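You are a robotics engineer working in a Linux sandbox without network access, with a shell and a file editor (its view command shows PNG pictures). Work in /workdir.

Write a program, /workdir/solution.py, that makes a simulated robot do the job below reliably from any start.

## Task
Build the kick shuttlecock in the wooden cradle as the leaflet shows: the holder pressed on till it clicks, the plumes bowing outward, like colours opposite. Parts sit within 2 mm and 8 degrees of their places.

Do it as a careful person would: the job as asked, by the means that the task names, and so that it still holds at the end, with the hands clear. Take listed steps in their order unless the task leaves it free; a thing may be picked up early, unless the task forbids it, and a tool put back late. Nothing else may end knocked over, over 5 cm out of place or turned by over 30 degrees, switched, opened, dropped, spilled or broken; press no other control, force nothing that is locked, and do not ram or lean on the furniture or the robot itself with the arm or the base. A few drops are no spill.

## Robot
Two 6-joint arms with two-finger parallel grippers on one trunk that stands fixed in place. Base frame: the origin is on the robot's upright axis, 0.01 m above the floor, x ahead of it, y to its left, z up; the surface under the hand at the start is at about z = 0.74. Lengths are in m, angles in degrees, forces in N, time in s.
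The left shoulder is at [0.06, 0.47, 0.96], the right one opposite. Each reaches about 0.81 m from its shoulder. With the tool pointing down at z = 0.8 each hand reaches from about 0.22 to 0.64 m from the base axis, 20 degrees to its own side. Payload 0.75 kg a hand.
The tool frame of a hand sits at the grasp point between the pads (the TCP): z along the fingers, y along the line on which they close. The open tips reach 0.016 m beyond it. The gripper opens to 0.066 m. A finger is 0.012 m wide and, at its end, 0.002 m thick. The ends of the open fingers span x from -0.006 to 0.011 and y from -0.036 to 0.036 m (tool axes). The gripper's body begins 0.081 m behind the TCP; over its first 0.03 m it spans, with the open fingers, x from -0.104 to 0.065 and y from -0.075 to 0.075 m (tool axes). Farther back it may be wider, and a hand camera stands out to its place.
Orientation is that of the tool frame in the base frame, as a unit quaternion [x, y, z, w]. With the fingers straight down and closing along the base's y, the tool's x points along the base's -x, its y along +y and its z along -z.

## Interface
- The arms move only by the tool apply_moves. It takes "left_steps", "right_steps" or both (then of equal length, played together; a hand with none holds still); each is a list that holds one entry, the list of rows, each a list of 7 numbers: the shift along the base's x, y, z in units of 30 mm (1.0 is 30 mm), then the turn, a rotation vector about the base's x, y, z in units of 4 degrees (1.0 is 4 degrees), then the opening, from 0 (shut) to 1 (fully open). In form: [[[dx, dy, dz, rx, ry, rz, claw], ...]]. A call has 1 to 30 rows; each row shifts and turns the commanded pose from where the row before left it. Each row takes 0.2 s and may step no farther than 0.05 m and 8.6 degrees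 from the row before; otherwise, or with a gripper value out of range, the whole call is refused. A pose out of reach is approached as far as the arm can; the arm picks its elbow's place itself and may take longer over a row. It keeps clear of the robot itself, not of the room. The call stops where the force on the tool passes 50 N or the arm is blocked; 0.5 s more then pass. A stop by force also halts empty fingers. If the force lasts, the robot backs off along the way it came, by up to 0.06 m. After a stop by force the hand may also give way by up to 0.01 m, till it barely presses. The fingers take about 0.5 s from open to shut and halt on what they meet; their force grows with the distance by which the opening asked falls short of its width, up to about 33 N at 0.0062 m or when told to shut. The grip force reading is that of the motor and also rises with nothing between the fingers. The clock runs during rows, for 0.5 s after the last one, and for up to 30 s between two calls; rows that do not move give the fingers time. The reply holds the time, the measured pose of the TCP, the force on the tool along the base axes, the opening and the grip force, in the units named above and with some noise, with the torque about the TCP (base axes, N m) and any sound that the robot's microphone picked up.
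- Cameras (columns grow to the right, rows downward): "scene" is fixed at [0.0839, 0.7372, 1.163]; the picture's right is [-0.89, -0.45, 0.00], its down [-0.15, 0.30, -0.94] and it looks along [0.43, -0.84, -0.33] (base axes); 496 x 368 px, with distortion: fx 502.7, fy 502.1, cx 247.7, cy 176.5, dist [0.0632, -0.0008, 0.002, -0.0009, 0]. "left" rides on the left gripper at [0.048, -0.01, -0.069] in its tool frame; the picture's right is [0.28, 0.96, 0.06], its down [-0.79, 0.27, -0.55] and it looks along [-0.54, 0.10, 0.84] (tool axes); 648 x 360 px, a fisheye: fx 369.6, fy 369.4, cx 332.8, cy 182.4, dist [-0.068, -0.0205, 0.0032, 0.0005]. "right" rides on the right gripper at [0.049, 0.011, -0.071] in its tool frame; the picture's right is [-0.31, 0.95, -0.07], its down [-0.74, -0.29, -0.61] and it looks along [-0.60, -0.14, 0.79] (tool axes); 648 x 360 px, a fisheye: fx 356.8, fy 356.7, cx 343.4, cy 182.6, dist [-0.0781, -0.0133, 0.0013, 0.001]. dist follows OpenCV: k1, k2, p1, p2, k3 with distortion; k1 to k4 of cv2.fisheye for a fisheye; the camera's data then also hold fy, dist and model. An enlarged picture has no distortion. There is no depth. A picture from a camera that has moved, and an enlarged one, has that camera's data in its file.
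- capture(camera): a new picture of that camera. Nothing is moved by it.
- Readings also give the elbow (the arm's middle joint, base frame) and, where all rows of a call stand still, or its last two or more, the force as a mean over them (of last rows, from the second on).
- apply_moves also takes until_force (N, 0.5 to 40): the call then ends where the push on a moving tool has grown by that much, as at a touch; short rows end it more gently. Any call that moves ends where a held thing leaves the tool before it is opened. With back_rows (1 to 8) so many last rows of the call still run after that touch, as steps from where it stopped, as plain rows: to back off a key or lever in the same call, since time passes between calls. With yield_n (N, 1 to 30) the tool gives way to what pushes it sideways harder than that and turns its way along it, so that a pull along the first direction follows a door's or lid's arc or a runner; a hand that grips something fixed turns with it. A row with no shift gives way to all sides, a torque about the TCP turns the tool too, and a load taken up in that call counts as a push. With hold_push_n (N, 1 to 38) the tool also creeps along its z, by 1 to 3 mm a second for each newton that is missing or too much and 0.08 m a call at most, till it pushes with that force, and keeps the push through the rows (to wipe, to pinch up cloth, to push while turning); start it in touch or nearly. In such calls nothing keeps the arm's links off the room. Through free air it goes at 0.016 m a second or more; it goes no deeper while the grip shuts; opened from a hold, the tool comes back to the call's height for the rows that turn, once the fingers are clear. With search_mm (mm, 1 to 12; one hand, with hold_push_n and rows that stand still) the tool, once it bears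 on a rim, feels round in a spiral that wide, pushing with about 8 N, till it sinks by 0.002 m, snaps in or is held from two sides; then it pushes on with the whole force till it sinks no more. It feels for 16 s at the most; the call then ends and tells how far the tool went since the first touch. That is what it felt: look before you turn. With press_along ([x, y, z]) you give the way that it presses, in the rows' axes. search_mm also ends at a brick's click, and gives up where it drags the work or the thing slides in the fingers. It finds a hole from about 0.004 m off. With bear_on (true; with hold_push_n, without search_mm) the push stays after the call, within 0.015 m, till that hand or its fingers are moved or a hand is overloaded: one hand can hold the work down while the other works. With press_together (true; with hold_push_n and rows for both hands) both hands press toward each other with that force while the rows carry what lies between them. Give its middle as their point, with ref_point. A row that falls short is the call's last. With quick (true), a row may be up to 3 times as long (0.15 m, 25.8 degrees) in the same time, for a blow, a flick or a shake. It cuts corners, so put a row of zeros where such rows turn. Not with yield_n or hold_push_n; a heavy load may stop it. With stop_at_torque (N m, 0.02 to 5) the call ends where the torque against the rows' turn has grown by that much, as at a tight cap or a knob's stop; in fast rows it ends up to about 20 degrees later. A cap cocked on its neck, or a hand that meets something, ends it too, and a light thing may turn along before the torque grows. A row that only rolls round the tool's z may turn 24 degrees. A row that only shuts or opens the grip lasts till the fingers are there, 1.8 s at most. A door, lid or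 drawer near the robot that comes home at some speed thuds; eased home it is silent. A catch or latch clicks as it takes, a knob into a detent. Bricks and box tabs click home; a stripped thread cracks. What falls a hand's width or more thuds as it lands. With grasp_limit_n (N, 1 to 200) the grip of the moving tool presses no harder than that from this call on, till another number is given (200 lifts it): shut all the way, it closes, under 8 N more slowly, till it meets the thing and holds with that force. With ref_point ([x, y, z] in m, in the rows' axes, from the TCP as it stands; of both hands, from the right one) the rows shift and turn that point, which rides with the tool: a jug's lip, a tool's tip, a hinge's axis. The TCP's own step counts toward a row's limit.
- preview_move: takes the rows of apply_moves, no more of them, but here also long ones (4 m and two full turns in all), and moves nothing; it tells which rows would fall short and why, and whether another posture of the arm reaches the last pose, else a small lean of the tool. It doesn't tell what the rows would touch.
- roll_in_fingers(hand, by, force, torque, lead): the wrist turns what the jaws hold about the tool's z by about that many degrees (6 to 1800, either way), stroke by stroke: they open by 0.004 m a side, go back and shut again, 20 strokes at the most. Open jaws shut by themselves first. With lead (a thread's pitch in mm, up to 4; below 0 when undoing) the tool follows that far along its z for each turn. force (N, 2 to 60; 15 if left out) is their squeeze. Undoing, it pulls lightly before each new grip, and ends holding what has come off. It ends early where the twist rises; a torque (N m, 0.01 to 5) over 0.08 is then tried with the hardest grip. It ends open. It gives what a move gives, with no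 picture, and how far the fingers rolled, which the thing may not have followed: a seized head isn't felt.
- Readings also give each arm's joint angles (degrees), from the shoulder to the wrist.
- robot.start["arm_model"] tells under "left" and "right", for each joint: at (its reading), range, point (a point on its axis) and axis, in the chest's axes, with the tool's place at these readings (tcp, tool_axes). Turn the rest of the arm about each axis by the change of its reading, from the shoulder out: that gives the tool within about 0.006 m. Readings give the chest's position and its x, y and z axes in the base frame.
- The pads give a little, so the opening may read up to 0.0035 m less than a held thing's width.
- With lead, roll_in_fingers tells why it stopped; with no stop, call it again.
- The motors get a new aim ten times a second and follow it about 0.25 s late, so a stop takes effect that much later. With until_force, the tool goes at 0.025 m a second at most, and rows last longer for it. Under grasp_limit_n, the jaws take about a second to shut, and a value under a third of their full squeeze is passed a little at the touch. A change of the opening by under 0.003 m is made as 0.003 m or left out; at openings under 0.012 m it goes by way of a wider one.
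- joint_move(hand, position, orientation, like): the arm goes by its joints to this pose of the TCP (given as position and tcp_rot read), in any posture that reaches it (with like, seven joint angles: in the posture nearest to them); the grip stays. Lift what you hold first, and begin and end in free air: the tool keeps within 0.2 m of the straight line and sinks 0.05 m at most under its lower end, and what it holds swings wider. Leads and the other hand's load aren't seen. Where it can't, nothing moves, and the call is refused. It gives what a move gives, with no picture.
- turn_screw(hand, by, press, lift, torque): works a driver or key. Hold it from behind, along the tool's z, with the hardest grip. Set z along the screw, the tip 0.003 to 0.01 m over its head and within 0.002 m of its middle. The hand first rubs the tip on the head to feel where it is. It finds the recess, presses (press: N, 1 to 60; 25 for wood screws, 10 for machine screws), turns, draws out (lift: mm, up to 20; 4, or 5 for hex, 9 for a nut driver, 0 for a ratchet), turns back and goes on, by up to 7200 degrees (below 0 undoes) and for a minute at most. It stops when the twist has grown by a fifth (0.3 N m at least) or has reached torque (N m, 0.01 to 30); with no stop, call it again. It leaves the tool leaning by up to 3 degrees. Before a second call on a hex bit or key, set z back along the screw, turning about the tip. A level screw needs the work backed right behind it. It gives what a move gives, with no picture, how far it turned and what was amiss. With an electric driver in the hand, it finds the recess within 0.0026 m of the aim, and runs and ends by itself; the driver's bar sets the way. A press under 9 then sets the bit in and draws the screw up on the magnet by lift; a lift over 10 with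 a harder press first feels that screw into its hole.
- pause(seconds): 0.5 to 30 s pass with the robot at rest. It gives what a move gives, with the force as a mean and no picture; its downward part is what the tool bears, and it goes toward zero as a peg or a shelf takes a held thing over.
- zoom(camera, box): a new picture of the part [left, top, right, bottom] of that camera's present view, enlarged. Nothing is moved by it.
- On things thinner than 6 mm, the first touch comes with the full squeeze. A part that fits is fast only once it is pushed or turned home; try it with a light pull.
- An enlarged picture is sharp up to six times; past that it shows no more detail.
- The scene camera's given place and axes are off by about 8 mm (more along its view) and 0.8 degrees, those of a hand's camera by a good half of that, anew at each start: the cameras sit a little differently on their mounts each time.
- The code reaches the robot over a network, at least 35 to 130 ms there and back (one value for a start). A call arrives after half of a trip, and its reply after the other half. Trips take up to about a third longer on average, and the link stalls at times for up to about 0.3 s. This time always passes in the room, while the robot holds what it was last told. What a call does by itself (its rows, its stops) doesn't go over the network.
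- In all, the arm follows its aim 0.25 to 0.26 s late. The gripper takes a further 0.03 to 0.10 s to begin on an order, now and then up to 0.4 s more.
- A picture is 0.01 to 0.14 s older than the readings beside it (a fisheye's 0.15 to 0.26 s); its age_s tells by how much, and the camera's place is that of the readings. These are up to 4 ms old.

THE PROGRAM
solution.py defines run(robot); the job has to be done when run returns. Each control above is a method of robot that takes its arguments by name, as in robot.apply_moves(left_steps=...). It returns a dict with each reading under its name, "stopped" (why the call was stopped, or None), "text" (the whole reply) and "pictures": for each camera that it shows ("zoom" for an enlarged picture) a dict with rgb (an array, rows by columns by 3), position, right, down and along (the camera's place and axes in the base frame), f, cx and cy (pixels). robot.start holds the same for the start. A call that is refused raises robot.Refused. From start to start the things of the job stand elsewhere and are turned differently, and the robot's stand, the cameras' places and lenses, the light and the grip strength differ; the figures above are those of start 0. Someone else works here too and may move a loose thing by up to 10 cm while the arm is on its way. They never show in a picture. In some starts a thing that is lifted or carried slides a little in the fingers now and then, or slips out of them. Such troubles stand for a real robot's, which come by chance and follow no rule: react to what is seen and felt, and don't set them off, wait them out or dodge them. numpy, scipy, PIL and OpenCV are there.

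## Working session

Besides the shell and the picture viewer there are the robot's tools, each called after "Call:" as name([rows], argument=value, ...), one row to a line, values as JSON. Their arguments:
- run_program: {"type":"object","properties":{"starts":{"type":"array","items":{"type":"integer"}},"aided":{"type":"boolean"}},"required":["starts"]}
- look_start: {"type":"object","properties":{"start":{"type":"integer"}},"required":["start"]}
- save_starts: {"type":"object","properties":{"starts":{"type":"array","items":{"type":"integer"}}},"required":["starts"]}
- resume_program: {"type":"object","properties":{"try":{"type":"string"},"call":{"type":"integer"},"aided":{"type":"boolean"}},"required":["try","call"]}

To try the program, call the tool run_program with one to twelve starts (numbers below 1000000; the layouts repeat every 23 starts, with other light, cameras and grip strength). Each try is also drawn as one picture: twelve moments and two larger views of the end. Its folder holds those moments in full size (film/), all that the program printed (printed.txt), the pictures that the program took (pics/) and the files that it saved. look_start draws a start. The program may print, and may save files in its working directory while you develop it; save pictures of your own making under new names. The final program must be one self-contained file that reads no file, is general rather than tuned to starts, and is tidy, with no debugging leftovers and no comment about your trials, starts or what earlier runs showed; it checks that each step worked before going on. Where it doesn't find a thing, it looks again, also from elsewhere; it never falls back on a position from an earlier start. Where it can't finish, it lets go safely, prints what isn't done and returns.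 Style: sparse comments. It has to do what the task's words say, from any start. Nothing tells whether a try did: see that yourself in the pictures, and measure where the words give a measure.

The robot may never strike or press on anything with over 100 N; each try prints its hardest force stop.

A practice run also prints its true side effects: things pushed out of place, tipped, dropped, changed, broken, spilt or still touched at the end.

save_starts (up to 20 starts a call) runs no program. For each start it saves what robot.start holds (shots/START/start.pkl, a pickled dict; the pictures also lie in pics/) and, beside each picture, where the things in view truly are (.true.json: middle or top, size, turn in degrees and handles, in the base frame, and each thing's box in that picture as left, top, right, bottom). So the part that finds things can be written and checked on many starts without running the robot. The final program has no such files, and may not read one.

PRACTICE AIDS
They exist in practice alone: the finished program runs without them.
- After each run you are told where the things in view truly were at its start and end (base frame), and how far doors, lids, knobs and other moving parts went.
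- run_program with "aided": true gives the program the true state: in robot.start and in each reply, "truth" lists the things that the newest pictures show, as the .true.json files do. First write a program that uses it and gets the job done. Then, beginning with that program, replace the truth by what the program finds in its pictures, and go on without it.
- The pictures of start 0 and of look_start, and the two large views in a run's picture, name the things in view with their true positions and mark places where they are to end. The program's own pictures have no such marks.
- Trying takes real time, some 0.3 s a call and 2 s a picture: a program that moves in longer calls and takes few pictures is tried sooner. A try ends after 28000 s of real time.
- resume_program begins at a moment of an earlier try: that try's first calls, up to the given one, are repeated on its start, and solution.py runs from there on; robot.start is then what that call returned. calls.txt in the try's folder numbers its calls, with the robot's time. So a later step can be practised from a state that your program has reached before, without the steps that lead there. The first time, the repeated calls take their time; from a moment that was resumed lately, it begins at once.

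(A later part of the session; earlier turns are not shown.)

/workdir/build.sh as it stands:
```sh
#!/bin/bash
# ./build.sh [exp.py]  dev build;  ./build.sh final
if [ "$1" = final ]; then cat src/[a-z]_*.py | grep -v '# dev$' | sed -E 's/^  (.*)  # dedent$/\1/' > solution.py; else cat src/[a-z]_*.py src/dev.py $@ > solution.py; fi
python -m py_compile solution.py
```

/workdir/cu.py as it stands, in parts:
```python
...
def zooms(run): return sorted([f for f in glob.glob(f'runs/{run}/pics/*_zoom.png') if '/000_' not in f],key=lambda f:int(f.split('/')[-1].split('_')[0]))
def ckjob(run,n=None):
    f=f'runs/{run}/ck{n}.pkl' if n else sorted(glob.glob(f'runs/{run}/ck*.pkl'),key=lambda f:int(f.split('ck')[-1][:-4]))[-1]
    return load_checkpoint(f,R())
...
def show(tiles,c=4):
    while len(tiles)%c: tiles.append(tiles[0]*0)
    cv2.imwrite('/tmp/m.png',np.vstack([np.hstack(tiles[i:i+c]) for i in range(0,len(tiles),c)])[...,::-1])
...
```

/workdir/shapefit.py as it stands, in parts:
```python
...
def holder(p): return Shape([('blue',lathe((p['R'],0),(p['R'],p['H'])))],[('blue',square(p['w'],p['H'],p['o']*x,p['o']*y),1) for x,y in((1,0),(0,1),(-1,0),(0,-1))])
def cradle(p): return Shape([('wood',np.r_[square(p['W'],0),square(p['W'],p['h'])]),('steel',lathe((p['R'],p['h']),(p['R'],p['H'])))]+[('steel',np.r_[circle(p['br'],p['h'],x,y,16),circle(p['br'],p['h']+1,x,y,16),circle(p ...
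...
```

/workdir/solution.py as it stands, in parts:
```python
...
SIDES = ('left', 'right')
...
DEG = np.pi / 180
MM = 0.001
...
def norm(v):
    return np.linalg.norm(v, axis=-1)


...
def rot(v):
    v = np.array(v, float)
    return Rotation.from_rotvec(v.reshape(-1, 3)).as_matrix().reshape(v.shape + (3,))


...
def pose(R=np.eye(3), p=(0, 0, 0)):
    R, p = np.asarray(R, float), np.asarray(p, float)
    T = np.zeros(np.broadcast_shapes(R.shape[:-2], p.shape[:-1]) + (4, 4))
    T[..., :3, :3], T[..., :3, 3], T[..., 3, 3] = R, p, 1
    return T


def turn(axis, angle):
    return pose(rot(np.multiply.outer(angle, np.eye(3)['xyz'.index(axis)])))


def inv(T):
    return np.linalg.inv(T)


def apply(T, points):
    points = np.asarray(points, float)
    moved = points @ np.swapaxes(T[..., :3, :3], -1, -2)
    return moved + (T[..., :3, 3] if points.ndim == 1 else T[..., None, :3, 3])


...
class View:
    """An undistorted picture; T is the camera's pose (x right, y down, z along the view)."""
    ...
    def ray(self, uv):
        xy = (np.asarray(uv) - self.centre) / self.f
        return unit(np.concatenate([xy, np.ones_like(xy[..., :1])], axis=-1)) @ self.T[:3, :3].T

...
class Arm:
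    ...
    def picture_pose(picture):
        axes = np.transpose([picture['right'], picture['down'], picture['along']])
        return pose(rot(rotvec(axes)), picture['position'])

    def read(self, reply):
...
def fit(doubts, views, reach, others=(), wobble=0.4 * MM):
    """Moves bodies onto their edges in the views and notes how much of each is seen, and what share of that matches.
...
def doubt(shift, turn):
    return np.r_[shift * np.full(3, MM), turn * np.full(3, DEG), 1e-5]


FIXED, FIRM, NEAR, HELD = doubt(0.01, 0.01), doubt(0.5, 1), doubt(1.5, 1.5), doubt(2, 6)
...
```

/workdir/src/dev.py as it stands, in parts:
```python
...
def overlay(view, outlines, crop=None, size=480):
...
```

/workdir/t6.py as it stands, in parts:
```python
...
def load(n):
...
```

View /tmp/m.png

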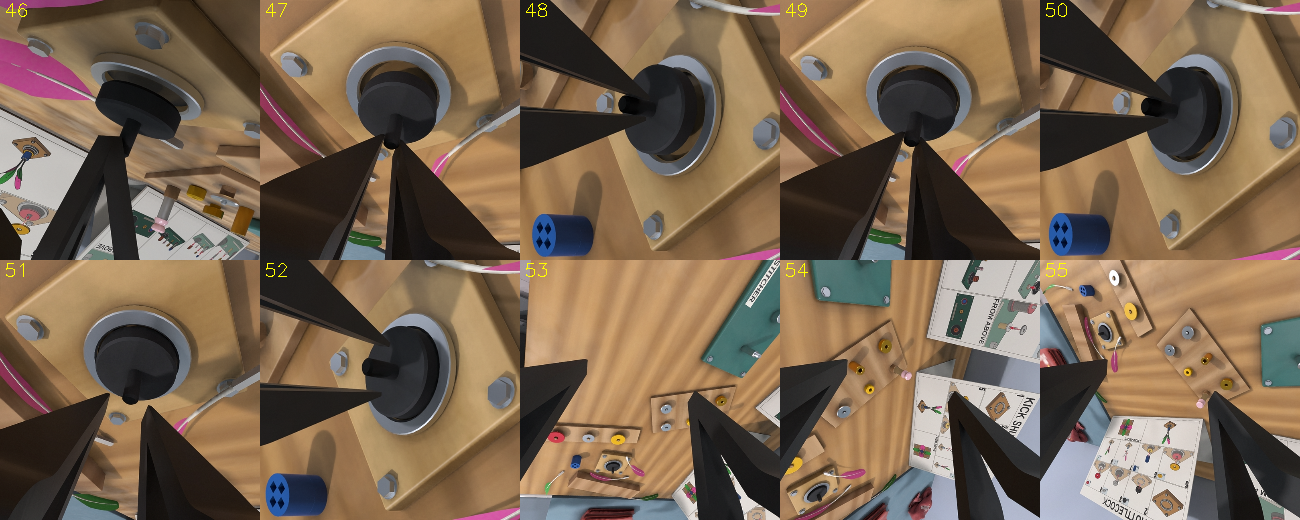

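```bash
cd /workdir; python - <<'E'
import glob,pickle,numpy as np
for r in sorted(glob.glob('runs/0[45]*_start*')):
    if int(r.split('start')[1].split('_')[0])%23==22 and glob.glob(r+'/ck*.pkl'):
        f=max(glob.glob(r+'/ck*.pkl'),key=lambda s:int(s.split('ck')[-1][:-4]));P=pickle.load(open(f,'rb'))['parts']
        print(r,[round(float(np.degrees(np.arctan2(P[k]['T'][1,0],P[k]['T'][0,0]))),1) for k in (0,2)],P[0]['T'][:3,3].round(3))
import cv2,re
L=[l.split() for l in open('runs/054_start91/calls.txt') if l[0].isdigit()]
k=''.join('z' if l[3]=='zoom' else 'm' for l in L)
print([(L[m.start()][1],k[:m.start()].count('z'),m.group().count('z')) for m in re.finditer(r'(m{1,4}z){18,}',k)])
F=sorted(glob.glob('runs/054_start91/pics/*zoom*.png'));print(len(F))
ims=[]
for k in range(100,len(F)-26,3):
    im=cv2.resize(cv2.imread(F[k]),(160,160),interpolation=cv2.INTER_AREA);cv2.putText(im,str(k),(4,16),0,.5,(0,255,255));ims.append(im)
while len(ims)%11: ims.append(ims[0]*0)
cv2.imwrite('/tmp/m.png',np.vstack([np.hstack(ims[i:i+11]) for i in range(0,len(ims),11)]))
E
```

```text
runs/041_start22 [-13.5, -9.3] [ 0.435 -0.158  0.756]
runs/047_start45 [-13.5, -13.0] [ 0.435 -0.159  0.756]
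runs/051_start68 [-13.5, -11.7] [ 0.435 -0.159  0.756]
[('2.3', 0, 32), ('1402.4', 294, 26)]
320
```

View /tmp/m.png

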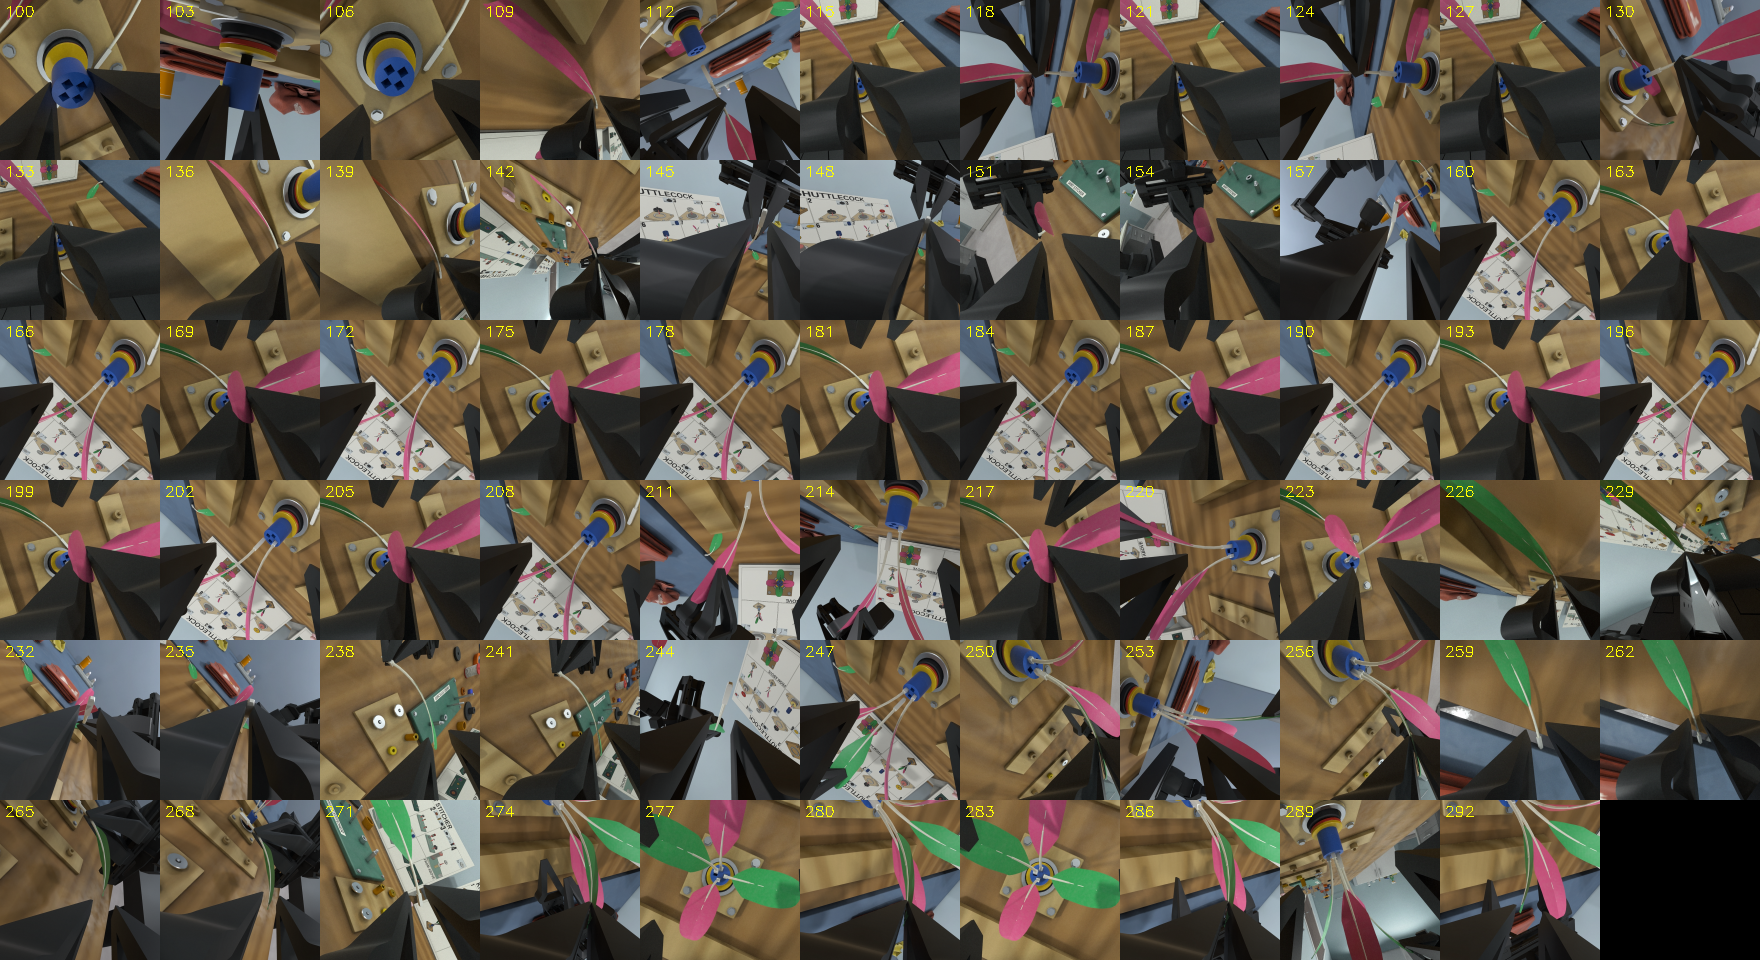

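```bash
cd /workdir; sed -n 10,94p src/b_arm.py; sed -n 250,275p src/b_arm.py; sed -n '/^def calibrate/,$p' src/b_arm.py | head -30; ls runs/054_start91/pics | head -10; cat runs/054_start91/pics/*zoom.json | head -c 700; sed -n 1,40p cu.py
```

```text
class View:
    """An undistorted picture; T is the camera's pose (x right, y down, z along the view)."""

    def __init__(self, picture, arm, q):
        self.rgb, self.f = picture['rgb'], picture['f']
        self.centre = np.array([picture['cx'], picture['cy']])
        self.size = np.array(self.rgb.shape[1::-1])
        self.shift = np.zeros(3)
        self.number = new_picture()  # dev
        self.side = arm.side
        self.joints = {arm.side: q, arm.other.side: arm.other.q}
        self.gaps = {a.side: a.gap for a in (arm, arm.other)}
        self.locate(arm)

    def locate(self, arm):
        self.tools = {a.side: a.chain.fk(self.joints[a.side]) for a in (arm, arm.other)}
        self.T, self.white = self.tools[arm.side] @ arm.mount, arm.white

    @property
    @lru_cache(8)
    def image(self):
        return cv2.GaussianBlur(self.rgb / np.float32(self.white), (0, 0), 0.6)

    @cached_property
    def clear(self):
        """1 where the picture shows the room, 0 where a hand is in the way."""
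        uv = np.transpose(grid(*(np.arange(3.5, n, 8) for n in self.size)))
        hidden = self.behind_hands(self.T[:3, 3] + self.ray(uv)).reshape(len(np.arange(3.5, self.size[0], 8)), -1).T
        return cv2.resize(cv2.erode(np.uint8(~hidden), None), tuple(self.size))

    def project(self, points):
        local = (np.asarray(points) - self.T[:3, 3] - self.shift) @ self.T[:3, :3]
        return self.f * local[..., :2] / np.maximum(local[..., 2:], 1e-4) + self.centre

    def ray(self, uv):
        xy = (np.asarray(uv) - self.centre) / self.f
        return unit(np.concatenate([xy, np.ones_like(xy[..., :1])], axis=-1)) @ self.T[:3, :3].T

    def behind_hands(self, points):
        hidden = np.zeros(len(points), bool)
        for side, T in self.tools.items():
            crossed = hand_shape(self.gaps[side]).crossed(apply(inv(T), points), apply(inv(T), self.T[:3, 3]), 0.6 * MM)
            hidden |= crossed[:, :FINGER_PIECES if side == self.side else None].any(1)
        return hidden


class Arm:
    """One arm: its calibration, its last readings and the pose it was last told."""

    def __init__(self, robot, side):
        self.robot, self.side, self.other = robot, side, None
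        self.nominal = Chain(robot.start, side)
        self.lens = robot.start['pictures'][side]
        self.given_mount = inv(self.nominal.tool) @ self.picture_pose(self.lens)
        self.correct(np.zeros(18))
        self.white = np.full(3, 210.0)
        self.opening, self.clicked, self.failures = OPEN, False, []
        self.read(robot.start)
        self.anchor(0)

    def correct(self, error):
        """Sets the errors of the joints' zeros, of the arm's base and of the camera's mount."""
        self.error = error
        self.chain = Chain(self.robot.start, self.side, error[:6], error[6:12])
        self.mount = nudged(self.given_mount, error[12:])

    @staticmethod
    def picture_pose(picture):
        axes = np.transpose([picture['right'], picture['down'], picture['along']])
        return pose(rot(rotvec(axes)), picture['position'])

    def read(self, reply):
        T = pose(Rotation.from_quat(reply[self.side + '_tcp_rot']).as_matrix(), reply[self.side + '_position'])
        q = np.radians(reply[self.side + '_joint angles'])[Chain.USED]
        weight = np.repeat([20.0, 1.0], 3)
        J = self.nominal.jacobian(q) * weight[:, None]
        self.q = q + np.linalg.solve(J.T @ J + np.eye(6), J.T @ (weight * between(self.nominal.fk(q), T)))
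        self.gap = reply[self.side + '_finger_gap']
        self.wrench = np.r_[reply[self.side + '_contact_force'], reply[self.side + '_torque']]
        self.clicked |= 'snap' in str(reply.get('heard'))

    @property
    def T(self):
        middle = np.clip(middle, 0, size)
        box = np.r_[np.clip(middle - half, 0, size), np.clip(middle + half, 0, size)]
        picture = self.robot.zoom(camera=self.side, box=[int(round(x)) for x in box])['pictures']['zoom']
        return View(picture, self, self.nominal.refine(self.picture_pose(picture) @ inv(self.given_mount), self.q))

    def look(self, point, radius):
        local = apply(inv(self.T @ self.mount), point)
        return self.zoom(local, np.arctan(radius / norm(local)))


# ---------------------------------------------------------------- self-calibration

def skew(v):
    return np.cross(np.eye(3), v[..., None, :])


def nearest_point(origins, rays):
    across = np.eye(3) - rays[:, :, None] * rays[:, None, :]
    return np.linalg.solve(across.sum(0) + 1e-9 * np.eye(3), np.einsum('nij,nj->i', across, origins))


def feature_tracks(views):
    """Lists of (view number, pixel) that show one and the same point of the room."""
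    sift, matcher = cv2.SIFT_create(1500, contrastThreshold=0.02), cv2.BFMatcher()
    greys = [cv2.cvtColor(v.rgb, cv2.COLOR_RGB2GRAY) for v in views]
    features = []
def calibrate(arms, views):
    """Bundle adjustment for the arms' errors; gives the points of the room that it used."""
    points, seen = [], []
    for track in feature_tracks(views):
        origins = np.array([views[i].T[:3, 3] for i, _ in track])
        rays = np.array([views[i].ray(uv) for i, uv in track])
        point = nearest_point(origins, rays)
        if dot(unit(point - origins), rays).min() > np.cos(0.12) and 0.1 < norm(point - origins).min() < 1.2:
            seen += [(i, len(points), *((uv - views[i].centre) / views[i].f)) for i, uv in track]
            points.append(point)
    if len(points) < 60:
        raise Trouble('too few features in the pictures to calibrate the arms')
    points, seen = np.array(points), np.array(seen)
    cam, pt, xy = seen[:, 0].astype(int), seen[:, 1].astype(int), seen[:, 2:]
    gain = np.array([v.f for v in views])[cam] / 0.3
    poses, n = np.array([v.T for v in views]), len(views)
    tie = np.tile(np.repeat([1 / (0.35 * MM), 1 / (0.045 * DEG)], 3), n)
    prior = np.tile(1 / np.repeat([0.8 * DEG, 2.5 * DEG, 3 * MM, 0.25 * DEG, 4 * MM, 0.4 * DEG], 3), 2)
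    for step in range(30):
        R, offset = poses[cam, :3, :3], points[pt] - poses[cam, :3, 3]
        local = np.einsum('nji,nj->ni', R, offset)
        miss = (local[:, :2] / local[:, 2:] - xy) * gain[:, None]
        weight = 1 / np.hypot(1, norm(miss) / max(1.5, 60 * 0.75 ** step))
        P = np.concatenate([np.tile(np.eye(2), (len(cam), 1, 1)), -(local[:, :2] / local[:, 2:])[..., None]], axis=2)
        P = P @ np.swapaxes(R, 1, 2) * (gain * weight / local[:, 2])[:, None, None]
        columns = np.c_[36 + 6 * cam[:, None] + np.arange(6), 36 + 6 * n + 3 * pt[:, None] + np.arange(3)]
        J = sparse.csr_matrix((np.concatenate([-P, P @ skew(offset), P], axis=2).ravel(),
                               (np.repeat(np.arange(2 * len(cam)), 9), np.repeat(columns, 2, axis=0).ravel())))
        model, slope = camera_poses(arms, views)
        K = np.diag(np.r_[prior, tie])
000_left.json
000_left.png
000_right.json
000_right.png
000_scene.json
000_scene.png
004_zoom.json
004_zoom.png
006_zoom.json
006_zoom.png
{"position": [0.3779, 0.4517, 1.0575], "right": [0.9605, 0.2553, 0.1108], "down": [0.1661, -0.8452, 0.5081], "along": [0.2234, -0.4696, -0.8541], "f": 390.0, "cx": 324.1, "cy": 324.0, "age_s": 0.21}{"position": [0.4755, 0.4494, 1.0232], "right": [0.7824, 0.1887, 0.5934], "down": [-0.1367, -0.8777, 0.4593], "along": [0.6076, -0.4405, -0.661], "f": 390.0, "cx": 324.1, "cy": 324.0, "age_s": 0.227}{"position": [0.487, 0.3143, 1.0911], "right": [0.4587, 0.6822, -0.5694], "down": [0.8782, -0.2506, 0.4071], "along": [0.135, -0.6869, -0.7142], "f": 390.0, "cx": 324.1, "cy": 324.0, "age_s": 0.201}{"position": [0.4197, 0.3927, 1.061], "right": [0.2204, 0.9633, 0.1535], "down": [0.9641, -0.2391, 0.1157exec(open('lib.py').read())
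class R: pass
def mkarms(start):
    r=R();r.start=start;arms=[Arm(r,s) for s in SIDES];arms[0].other,arms[1].other=arms[1],arms[0];return arms
def load(n):
    L=pickle.load(open(f'sv/c{n}.pkl','rb'));arms=mkarms(L['start'])
    for a in arms: a.correct(L['err'][a.side]);a.white=L['white'][a.side]
    return L,arms,[unpack(d) for d in L['views']]
def upgrade(v,arms):
    v.shift=np.zeros(2);v.joints={s:np.radians([0,-10,90,0,90,0]) for s in SIDES};v.joints[v.side]=v.reading;v.gaps={s:OPEN for s in SIDES};v.locate(arms[SIDES.index(v.side)])
def close0():
    S,arms,_=load(0)
    C=[unpack(d) for d in pickle.load(open('runs/012_start0/log.pkl','rb'))['close']]
    for v in C: upgrade(v,arms)
    for i in range(15,45):
        v=C[i];v.joints['right']=C[i//3*3+2].reading;v.gaps['right']=v.toolgap;v.locate(arms[SIDES.index(v.side)])
    return arms,C,S
def world(n,robot=None,cls=None):
    W=pickle.load(open(f'/workdir/sv/w{n}.pkl','rb'))
    if robot is None: robot=R();robot.start=W['start']
    b=(cls or Job)(robot);restore(b,W);return b
def zooms(run): return sorted([f for f in glob.glob(f'runs/{run}/pics/*_zoom.png') if '/000_' not in f],key=lambda f:int(f.split('/')[-1].split('_')[0]))
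def ckjob(run,n=None):
    f=f'runs/{run}/ck{n}.pkl' if n else sorted(glob.glob(f'runs/{run}/ck*.pkl'),key=lambda f:int(f.split('ck')[-1][:-4]))[-1]
    return load_checkpoint(f,R())
def snapped(run,k,job=None):
    job=job or ckjob(run);S=pickle.load(open(f'runs/{run}/s{k:03d}.pkl','rb'));Z=zooms(run);V=[]
    for d in S['views']:
        v=View.__new__(View);v.__dict__.update(d);f=min(Z[d['number']:d['number']+2],key=lambda f:(lambda J:abs(J['f']-d['f'])+1000*norm(J['position']-(job.arms[d['side']].nominal.fk(d['joints'][d['side']])@job.arms[d['side']].given_mount)[:3,3]))(json.load(open(f[:-3]+'json'))));v.rgb=cv2.imread(f)[...,::-1].copy();V.append(v)
    for p,d in zip(job.parts,S['parts']): p.__dict__.update(d)
    for s,a in job.arms.items(): a.q,a.gap=V[-1].joints[s],V[-1].gaps[s]
    return job,V,S['before']
def picview(job,f,side,gap=None):
    J=json.load(open(f[:-3]+'json'));J['rgb']=cv2.imread(f)[...,::-1].copy();a=job.arms[side]
    a.q=a.nominal.ik(a.picture_pose(J)@inv(a.given_mount));a.q=a.nominal.refine(a.picture_pose(J)@inv(a.given_mount),a.q)
    if gap is not None: a.gap=gap
    return View(J,a,a.q)
def show(tiles,c=4):
    while len(tiles)%c: tiles.append(tiles[0]*0)
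    cv2.imwrite('/tmp/m.png',np.vstack([np.hstack(tiles[i:i+c]) for i in range(0,len(tiles),c)])[...,::-1])
```

```bash
cd /workdir; cat lib.py; cat > t94.py <<'E'
exec(open('cu.py').read())
LOGFILE='/tmp/t94.log'
job=ckjob('051_start68');Z=zooms('054_start91');stack=[job.cradle,job.foot,job.yellow,job.holder];T0=[p.T.copy() for p in stack];tiles=[]
for k in map(int,sys.argv[1:]):
    f=Z[k];J=json.load(open(f[:-3]+'json'));J['rgb']=cv2.imread(f)[...,::-1].copy();a=job.arms['left']
    v=View(J,a,a.q);v.T=a.picture_pose(J);v.tools={s:pose(p=np.r_[5.,5,5]) for s in SIDES};v.white=np.full(3,165.)
    best=None;rng=np.random.default_rng(0)
    hsv=cv2.cvtColor(v.rgb,cv2.COLOR_RGB2HSV);blue=(abs(hsv[...,0].astype(int)-110)<10)&(hsv[...,1]>150)
    n,lab,st,cen=cv2.connectedComponentsWithStats(np.uint8(blue));c=cen[1+st[1:,4].argmax()]
    mid=apply(T0[3],np.r_[0,0,.013]);dist=norm(mid-v.T[:3,3])
    for t in range(14):
        D=pose(rot(rng.normal(0,3*DEG,3)*(t>0)),v.T[:3,3]+v.ray(c)*(dist+rng.normal(0,.012)*(t>0)))@pose(p=-mid)
        for p,T in zip(stack,T0): p.T=D@T
        for reach in (8,3):
            C=job.cradle.T;fit({job.cradle:doubt(15,6)},[v],reach*MM,stack)
            for p in stack[1:]: p.T=job.cradle.T@inv(C)@p.T
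        if best is None or job.cradle.match>best[0]: best=job.cradle.match,[p.T for p in stack]
    out=[]
    for yaw in (-8,0,8,16):
        for p,T in zip(stack,best[1]): p.T=T
        job.holder.T=job.holder.T@turn('z',yaw*DEG);fit({job.holder:doubt(1.5,5)},[v],3*MM,stack)
        R_=inv(job.cradle.T)@job.holder.T;out.append((round(job.holder.match,2),round(float(np.arctan2(R_[1,0],R_[0,0])/DEG),1),job.holder.T))
    o=max(out,key=lambda o:o[0]);job.holder.T=o[2];fit({job.cradle:FIXED,job.holder:FIXED},[v],2*MM,stack)
    print(k,round(best[0],2),[o[:2] for o in out]);im=overlay(v,fit.outlines,1.1,380);cv2.putText(im,str(k),(4,16),0,.6,(255,255,0));tiles.append(im)
show(tiles)
E
./build.sh; OMP_NUM_THREADS=1 python t94.py 98 100 102 104 106 107 130 160; cp old/final_054.py solution.py
```

```text
import glob as _g
for _f in sorted(_g.glob('/workdir/src/[a-z]_*.py'))+['/workdir/src/dev.py']:
    exec(compile(open(_f).read(),_f,'exec'))
LOGFILE=None
from mont import mont
import glob,sys,json
98 0.55 [(0.25, -8.1), (0.25, -3.3), (0.25, 9.9), (0.24, 15.1)]
100 0.56 [(0.26, -9.2), (0.26, 1.0), (0.24, 8.4), (0.25, 18.2)]
102 0.54 [(0.24, -4.3), (0.23, -0.3), (0.27, 8.9), (0.24, 15.8)]
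104 0.57 [(0.28, -4.2), (0.27, 0.9), (0.25, 7.9), (0.25, 20.3)]
106 0.66 [(0.75, 0.3), (0.75, 0.5), (0.77, 0.7), (0.55, 15.0)]Traceback (most recent call last):
  File "/workdir/t94.py", line 9, in <module>
    n,lab,st,cen=cv2.connectedComponentsWithStats(np.uint8(blue));c=cen[1+st[1:,4].argmax()]
                                                                          ~~~~~~~~~~~~~~~^^
ValueError: attempt to get argmax of an empty sequence
```

View /tmp/m.png

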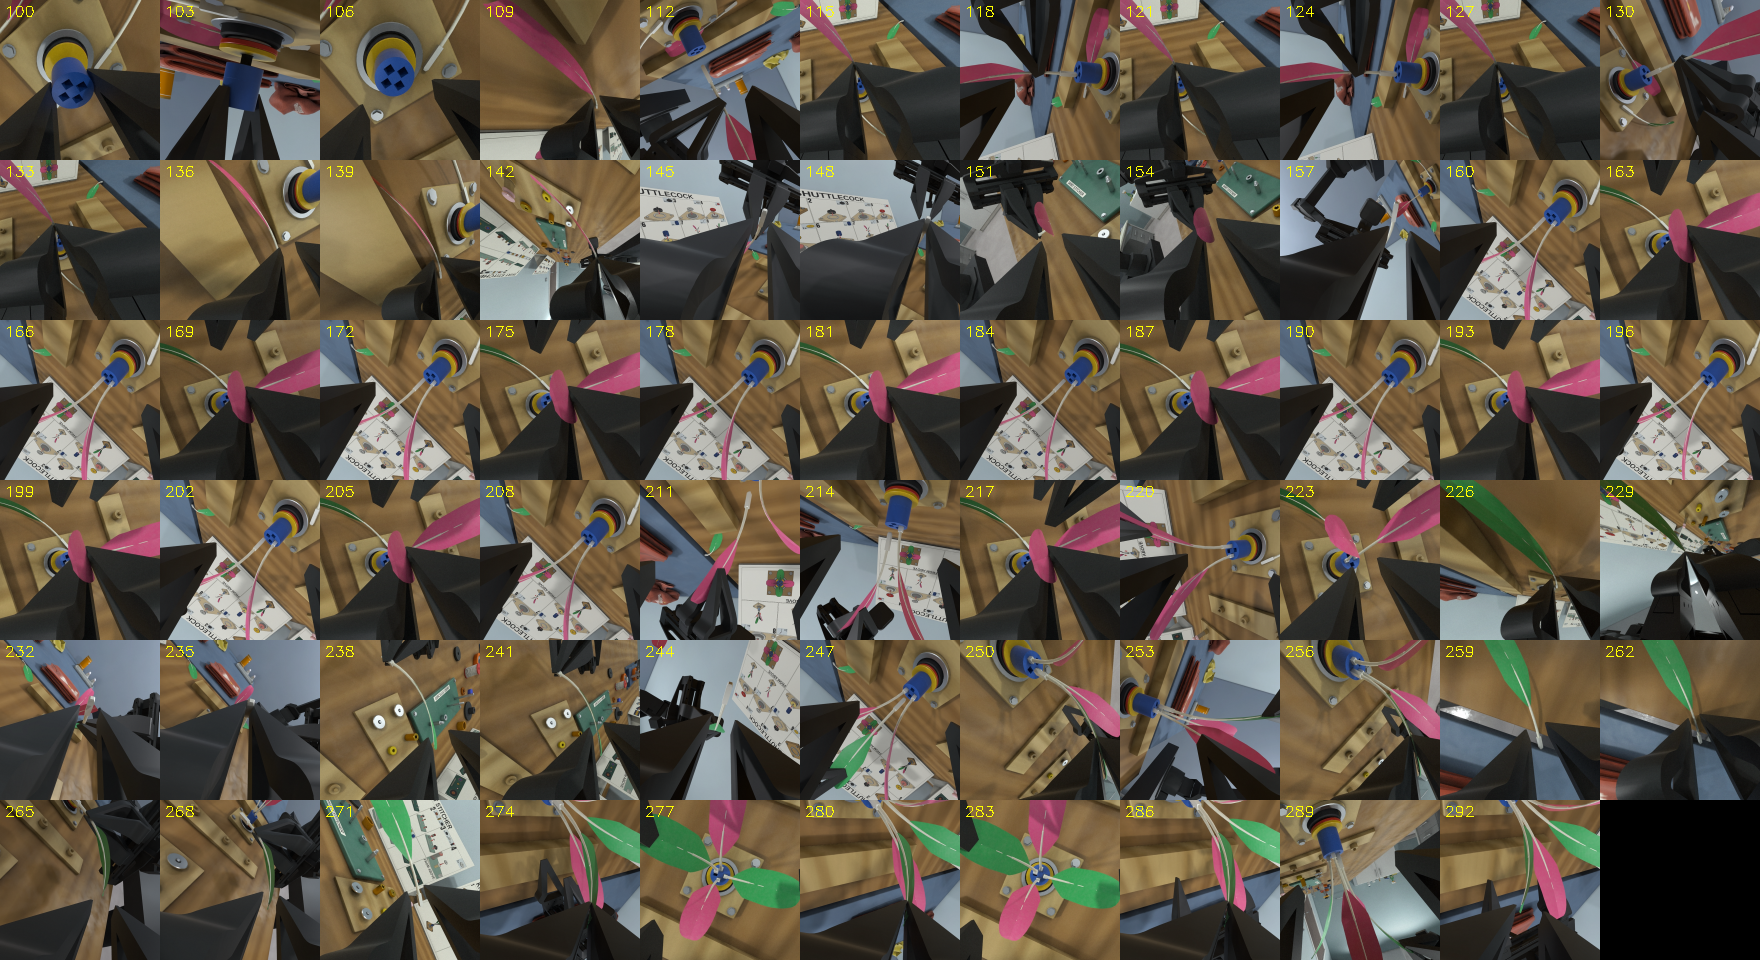

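```bash
cd /workdir; OMP_NUM_THREADS=1 python t94.py 106 112 130 134 160 184 208 223
```

```text
106 0.66 [(0.75, 0.3), (0.75, 0.5), (0.77, 0.7), (0.55, 14.9)]
112 0.7 [(0.78, -1.5), (0.79, 0.8), (0.77, 3.5), (0.69, 13.0)]
130 0.73 [(0.65, -1.0), (0.66, 0.7), (0.66, 2.1), (0.5, 16.3)]
134 0.73 [(0.66, -0.7), (0.66, 1.1), (0.65, 3.6), (0.59, 10.1)]
160 0.72 [(0.75, -1.0), (0.75, 0.2), (0.74, 1.6), (0.57, 16.3)]
184 0.71 [(0.76, 2.0), (0.76, 3.1), (0.76, 4.3), (0.73, 5.9)]
208 0.72 [(0.7, 4.6), (0.71, 5.9), (0.72, 7.2), (0.7, 8.6)]
223 0.52 [(0.36, 1.7), (0.4, 6.8), (0.39, 9.0), (0.4, 10.2)]
```

View /tmp/m.png

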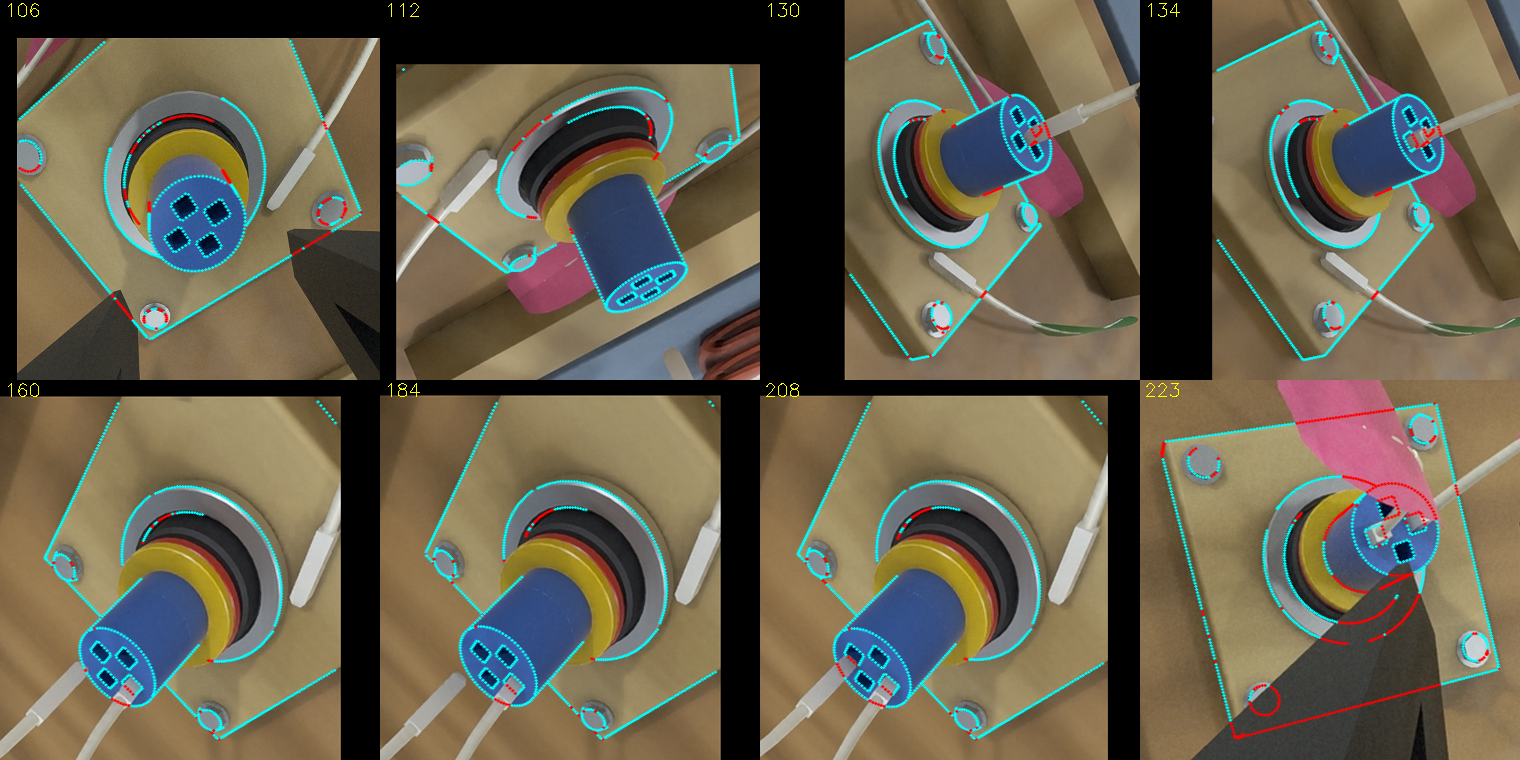

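```bash
cd /workdir; sed -n '/^def strain/,$p' src/g_plan.py | head -150; sed -n '/^class Holder/,$p' src/e_find.py
```

```text
def strain(chain, q):
    """A cost for postures near a joint's end, a straight elbow or a straight wrist."""
    spare = np.minimum(q - chain.range[:, 0], chain.range[:, 1] - q) / DEG + [0, 2.5, 0, 0, 0, 0]
    _, _, elbow, twist, wrist, roll = np.moveaxis(q / DEG, -1, 0)
    cost = np.exp((8 - spare) / 4).sum(-1) + np.exp((38 - elbow) / 8) + np.exp((20 - wrist) / 6)
    return np.where((spare.min(-1) > 3) & (elbow > 27) & (wrist > 10), cost + (twist / 300) ** 2 + (roll / 400) ** 2, np.inf)


def link_axes(chain, q):
    shoulder, elbow, wrist = np.moveaxis(chain.links(q), -2, 0)
    return np.concatenate([np.linspace(shoulder, elbow, 8, axis=-2), np.linspace(elbow, wrist, 12, axis=-2)], axis=-2)


def arm_points(arm, q, hand=True):
    ball = LINK_RADIUS * unit(box(*[(-1, 0, 1)] * 3))
    links = (link_axes(arm.chain, q)[:, None] + ball).reshape(-1, 3)
    return np.r_[links, apply(arm.chain.fk(q), hand_shape(round(arm.gap, 3)).skin)] if hand else links


class Space:
    """What one arm has to keep clear of; load holds the points of what it carries, in the tool frame."""

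    def __init__(self, arm, table, edges, points, hand, load):
        self.arm, self.chain, self.table, self.edges = arm, arm.chain, table, edges
        self.points, self.hand, self.load = points, hand, load
        self.coarse, self.corners = cKDTree(thinned(points, 8 * MM)), np.concatenate(hand.pieces)

    def clearance(self, q):
        T = self.chain.fk(q)
        tips = cKDTree(T[:, :3, 3])
        near = [points[tips.query(points, distance_upper_bound=r)[0] < r] for points, r in ((self.points, 0.05), (self.coarse.data, 0.24))]
        x, _, z = np.moveaxis(apply(T, self.corners), -1, 0)
        off_trunk = np.maximum(x - 0.17, np.minimum(z - 0.91, x - 0.14))
        gaps = [hand_clearance(T, self.hand, np.concatenate(near))[:, None], off_trunk,
                z - self.table + 4 * MM - 2 * margin(self.corners),
                self.coarse.query(link_axes(self.chain, q), distance_upper_bound=0.08)[0] - LINK_RADIUS - 0.01]
        if self.load is not None:
            load = apply(T, self.load)
            gaps += [self.coarse.query(load, distance_upper_bound=0.03)[0] - 3 * MM, load[..., 2] - self.table]
        return np.concatenate(gaps, axis=1).min(1)

    def dislike(self, poses):
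        """A cost for tool poses like those at which something has gone wrong."""
        weight = np.array([2, 2, 2, 15])
        return sum(2 * np.exp(-np.sum(((poses - T) * weight) ** 2, axis=(1, 2))) for T in self.arm.failures)

    def cost(self, poses, rise, back=0.05):
        """How awkward each tool pose is, with the ways straight up and straight back from it."""
        flat = poses.reshape(-1, 4, 4)
        _, first, copies = np.unique(flat.round(5) + 0, axis=0, return_index=True, return_inverse=True)
        T = flat[first]
        q = self.chain.ik(np.array([T, backed(T, 0.015), shifted(T, 0.5 * rise * UP), backed(T, back), shifted(T, rise * UP)]))
        cost = strain(self.chain, q).max(0) + self.dislike(T)
        sunk = self.table - apply(T, self.corners)[..., 2].min(1)
        # A hand that rests on the table with one finger alone shuts above what lies there.
        cost += np.where(sunk < 6 * MM, (sunk.clip(0, STROKE * abs(T[:, 2, 1])) / (1.2 * MM)) ** 2, np.inf)
        able = cost < HOPELESS
        if able.any():
            cost[able] += sum(share * tightness(self.clearance(q[k, able])) for k, share in enumerate((0.6, 0.3, 0.3)))
        return cost[copies].reshape(poses.shape[:-2])

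    def shove(self, start, ends):
        """How far things would be pushed aside by points that go from the start to each of the ends."""
        shares = np.linspace(0.1, 1, 12)[:, None, None]
        hits = cKDTree(self.points).query(start + shares[..., None] * (ends - start) + 5 * MM * UP, distance_upper_bound=3 * MM)[0] < 1
        return np.max(hits * (1.1 - shares) * norm((ends - start)[..., :2]), axis=(0, 2))

    def exposure(self, q):
        """A cost for carrying the load where it would miss the table if it fell, or as low as thin things that the map misses."""
        load = apply(self.chain.fk(q), thinned(self.load, 0.04))
        return np.clip(overhang(self.edges, load.mean(-2)) / 0.02 + 5, 0, 6) + np.maximum(self.table + 0.1 - load[..., 2].min(-1), 0) / 0.01

    def path(self, goal):
        """Joint positions that lead to the goal, from a road map whose legs are checked as they are needed."""
        rng, ends = np.random.default_rng(0), np.array([self.arm.q, goal])
        poses, at_ends = self.chain.fk(ends), self.clearance(ends)

        def lack(q):
            from_ends = norm(self.chain.fk(q)[:, None, :3, 3] - poses[:, :3, 3])
            wanted = np.minimum(np.min(at_ends - 3 * MM + 0.15 * from_ends, axis=1), 0.8 * AMPLE)
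            return np.maximum(wanted - self.clearance(q), 0)

        ways = rng.normal(0.7 * UP, 0.6, (20, 2, 3)) - poses[:, :3, 2] * rng.uniform(0, 1.5, (20, 2, 1))
        raised = self.chain.ik(shifted(poses, ways * rng.uniform(0.02, 0.12, (20, 2, 1))))
        folded = ends + (PARK - ends) * rng.uniform(0, 1, (20, 2, 6)) ** [1, 2, 2, 3, 3, 3]
        midway = ends + (ends[::-1] - ends) * rng.uniform(0, 0.5, (20, 2, 1)) + rng.normal([5, -10, 0, 0, 0, 0], 15, (20, 2, 6)) * DEG
        stops = np.r_[raised, folded, midway[:0 if self.load is None else None], [[PARK, PARK]]].reshape(-1, 6)
        stops = stops[strain(self.chain, stops) < HOPELESS]
        stops = np.r_[ends, stops[lack(stops) == 0]]
        length, lacks = norm((stops[:, None] - stops) * [40, 40, 30, 14, 14, 9]) + 3, np.full((len(stops),) * 2, -1.0)
        risk = 0 if self.load is None else np.mean([self.exposure(q) for q in np.linspace(stops[:, None], stops, 11)[1::2]], axis=0)
        while True:
            blocked = np.sum(lacks > 0, axis=0)
            cost = length * (1 + risk) + np.where(lacks < 0, length ** 1.5 * blocked.sum() / 200, 10 * (lacks / MM) ** 2)
            route, onward = [0], dijkstra(cost, indices=1, return_predecessors=True)[1]
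            while route[-1] != 1:
                route.append(onward[route[-1]])
            legs = lacks[route[:-1], route[1:]]
            if legs.min() >= 0:
                break
            a, b = route[np.argmax((legs < 0) * (1 + blocked[route[1:]] + blocked[route[:-1]])):][:2]
            lacks[a, b] = lacks[b, a] = min(lack(np.linspace(stops[a], stops[b], int(length[a, b]))).max(), AMPLE)
        log('  path', self.arm.side, np.sum(lacks >= 0) // 2, -legs.max() / MM, at_ends / MM) if np.sum(lacks >= 0) > 20 else 0  # dev
        if legs.max() > 11 * MM:
            raise Trouble(f'the {self.arm.side} arm has no free way')
        return stops[route[1:]]

    def viewpoint(self, point, rival, hides, nearest):
        """A posture that shows a point from the side, across the line of sight of a camera at rival."""
        heading, slope, roll, distance = grid(np.arange(0, 360, 12) * DEG, np.array([12, 22, 34, 48, 65]) * DEG,
                                              np.arange(0, 360, 45) * DEG, np.geomspace(nearest, nearest + 0.16, 4))
        T = pose(p=point) @ turn('z', heading) @ turn('y', np.pi / 2 + slope) @ turn('z', roll)
        T = T @ pose(p=-np.c_[0.03 - 0.38 * distance, 0 * distance, distance])
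        q, way_in, eyes = self.chain.ik(T), self.chain.ik(backed(T, 0.06)), apply(T, self.arm.mount[:3, 3])
        sight = unit(eyes - point)
        cost = strain(self.chain, q) + 6 * distance + 2.5 * dot(sight, unit(rival - point)) ** 2 + 3 * (sight[:, 2] - 0.45) ** 2
        cost += strain(self.chain, way_in) / 4 + self.dislike(T)
        best, choice = HOPELESS, None
        for batch in np.array_split(np.argsort(cost)[:1200], 30):
            batch = batch[cost[batch] < best]
            for postures in q, way_in:
                batch = batch[self.clearance(postures[batch]) > 0.9 * AMPLE] if len(batch) else batch
            for k in batch:
                total = cost[k] + 6 * hides(eyes[k]).mean()
                if total < best:
                    best, choice = total, q[k]
        if choice is None:
            raise Trouble(f'the {self.arm.side} arm has no place to look from')
        return choice


class Grasps:
    """Tool poses in a part's frame that pinch it: first as the fingers meet it, held after it has turned in them."""

    def __init__(self, part, askew):
        height, yaw, lean = grid(part.grips, np.arange(0, 360, 15) * DEG, np.arange(-180, 180, 5 if askew else 10) * DEG)
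        axes, tools = np.array([part.axis_at(h) for h in height]), turn('y', np.pi + lean) @ pose(p=-PINCH)
        first, held = axes @ turn('z', yaw) @ turn('x', askew * DEG) @ tools, axes @ turn('z', part.settled(yaw)) @ tools
        self.opening = round(part.opening + abs(askew) / 3 * MM, 3)
        cost = part.awkwardness(height, yaw, lean)
        able = cost < 4.2
        skin = thinned(part.shape.skin * part.scale, 3 * MM)
        for G in (held, *(backed(first, back * MM) for back in (0, 12, 24, 32))):
            able[able] = hand_clearance(G[able], hand_shape((part if G is held else self).opening - 4 * MM), skin) > 0
        steady = able & (cost < 3) & (abs(yaw - part.settled(yaw)) < DEG)
        self.first, self.first_cost, self.swing = first[able], cost[able] + abs(askew) / 8, first[able] @ inv(held[able])
        self.held, self.held_cost = (grasps(part).held, grasps(part).held_cost) if askew else (first[steady], cost[steady])
        self.becomes = cdist(*((G * [1, 1, 1, 50]).reshape(-1, 16) for G in (held[able], self.held))).argmin(1)


class Holder(Part):
    width, grips, level = 23.9, (17,), 17
    entry, lookalikes = PIN_TOP - level, ((0, 0, 30), (0, 0, 60), (180, 0, 0))

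    def __init__(self):
        super().__init__('feather holder', HOLDER, 'blue', 14, (0, 11))


class Plume(Part):
    """Pinched by its plug, its shaft or the faces of its vane."""
    width, grips, skews = 2.8, (11, 29, 44, 52, 93, 107, 120), (0, 15, -15, 30, -30, 45, -45)
    entry = 14

    def __init__(self, vane):
        super().__init__(vane + ' plume', plume_shape(vane), 'white', 25, (0, 0))
        self.vane = vane

    @property
    def sockets(self):
        return pose(SOCKETS[:, :3, :3], (SOCKETS[:, :3, 3] - self.entry * UP) * self.mm)

    def axis_at(self, height):
        slope = np.arctan((spine(height + 4) - spine(height - 4)) / 8)
        return pose(rot([0, slope, 0]), np.array([spine(height), 0, height]) * self.mm)

    def awkwardness(self, height, yaw, lean):
        on_shaft = abs(height - 29) / 100 + (height > 50) + np.exp((abs(np.cos(lean)) - 0.75) / 0.1) + 2.5 * (yaw - self.settled(yaw)) ** 2
        on_vane = height / 80 + 11 * np.cos(yaw) ** 2
        return np.where(height < 58, on_shaft, on_vane)

    def settled(self, yaw):
        return yaw - wrap(yaw, np.pi / 2)

    def fills(self, gap):
        return super().fills(gap) or self.pivot[2] > 55 * self.mm

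    def outcomes(self):
        return pose(rot(np.radians([(0, 4, 0), (3, 4, 0), (-3, 4, 0), (0, 0, 0)])))

    def patterns(self, x, y):
        for angle in np.arange(0, 180, 10) * DEG:
            along, across = abs(x * np.cos(angle) + y * np.sin(angle)), abs(y * np.cos(angle) - x * np.sin(angle))
            yield (along < 22 * MM) & (across < 1.3 * MM), (along < 22 * MM) & (abs(across - 6 * MM) < 2 * MM)

    def promise(self, views, places):
        """How much of the vane's colour lies at the right distance from each place."""
        round_it = np.concatenate([circle(r, z, sides=120) for r in (65, 80) for z in range(-16, 21, 4)]) * MM
        return np.clip([evidence(views, self.vane, place + round_it).max() for place in places], 0.02, 0.4)

    def guesses(self, views, place, floor, fallen):
        """The pose that puts shaft and vane on their colours, by a random search."""
        rng = np.random.default_rng(0)
        shaft = np.array([(spine(z), 0, z) for z in (2, 8, 15, 25, 35, 45, 54, 62)]) * MM * self.scale
        vane = np.array([(spine(z), y, z) for z, w in ((72, 4), (88, 9), (108, 9), (120, 4)) for y in (-w, w)])
        vane = vane * MM * self.scale
        R = Rotation.from_euler('ZYZ', rng.uniform((0, 50, 0), (360, 120, 360), (20000, 3)), degrees=True).as_matrix()
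        places = place + rng.normal(0, MM, (20000, 3)) + R[:, :, 2] * rng.normal(0, 8 * MM, (20000, 1))
        for blur in np.repeat([0.008, 0.005, 0.002], 3):
            T = self.marked_at(R, places)
            score = np.sqrt(evidence(views, 'white', apply(T, shaft), blur)).mean(1) ** 3
            score *= 0.02 + np.sqrt(evidence(views, self.vane, apply(T, vane), blur)).mean(1)
            best = np.repeat(np.argsort(-score)[:100], 20)
            R = R[best] @ rot(rng.normal(0, [5 * blur, 5 * blur, 50 * blur], (2000, 3)))
            places = places[best] + rng.normal(0, 0.15 * blur, (2000, 3)) + R[:, :, 2] * rng.normal(0, 2 * MM, (2000, 1))
        return T[best[:1]]
```

```bash
cd /workdir; python - <<'E'
import cv2,glob,numpy as np
F=sorted(glob.glob('runs/054_start91/pics/*zoom*.png'))
ims=[]
for k in range(158,210,2):
    im=cv2.imread(F[k]);hsv=cv2.cvtColor(im,cv2.COLOR_BGR2HSV);blue=(abs(hsv[...,0].astype(int)-110)<10)&(hsv[...,1]>150)
    n,lab,st,cen=cv2.connectedComponentsWithStats(np.uint8(blue));x,y=cen[1+st[1:,4].argmax()].astype(int)
    im=cv2.resize(cv2.getRectSubPix(im,(150,150),(int(x)-45,int(y)+45)),(200,200));cv2.putText(im,str(k)+' c'+F[k].split('/')[-1][:3],(4,16),0,.5,(0,255,255));ims.append(im)
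while len(ims)%9: ims.append(ims[0]*0)
cv2.imwrite('/tmp/m.png',np.vstack([np.hstack(ims[i:i+9]) for i in range(0,len(ims),9)]))
E
```

```text
(no output)
```

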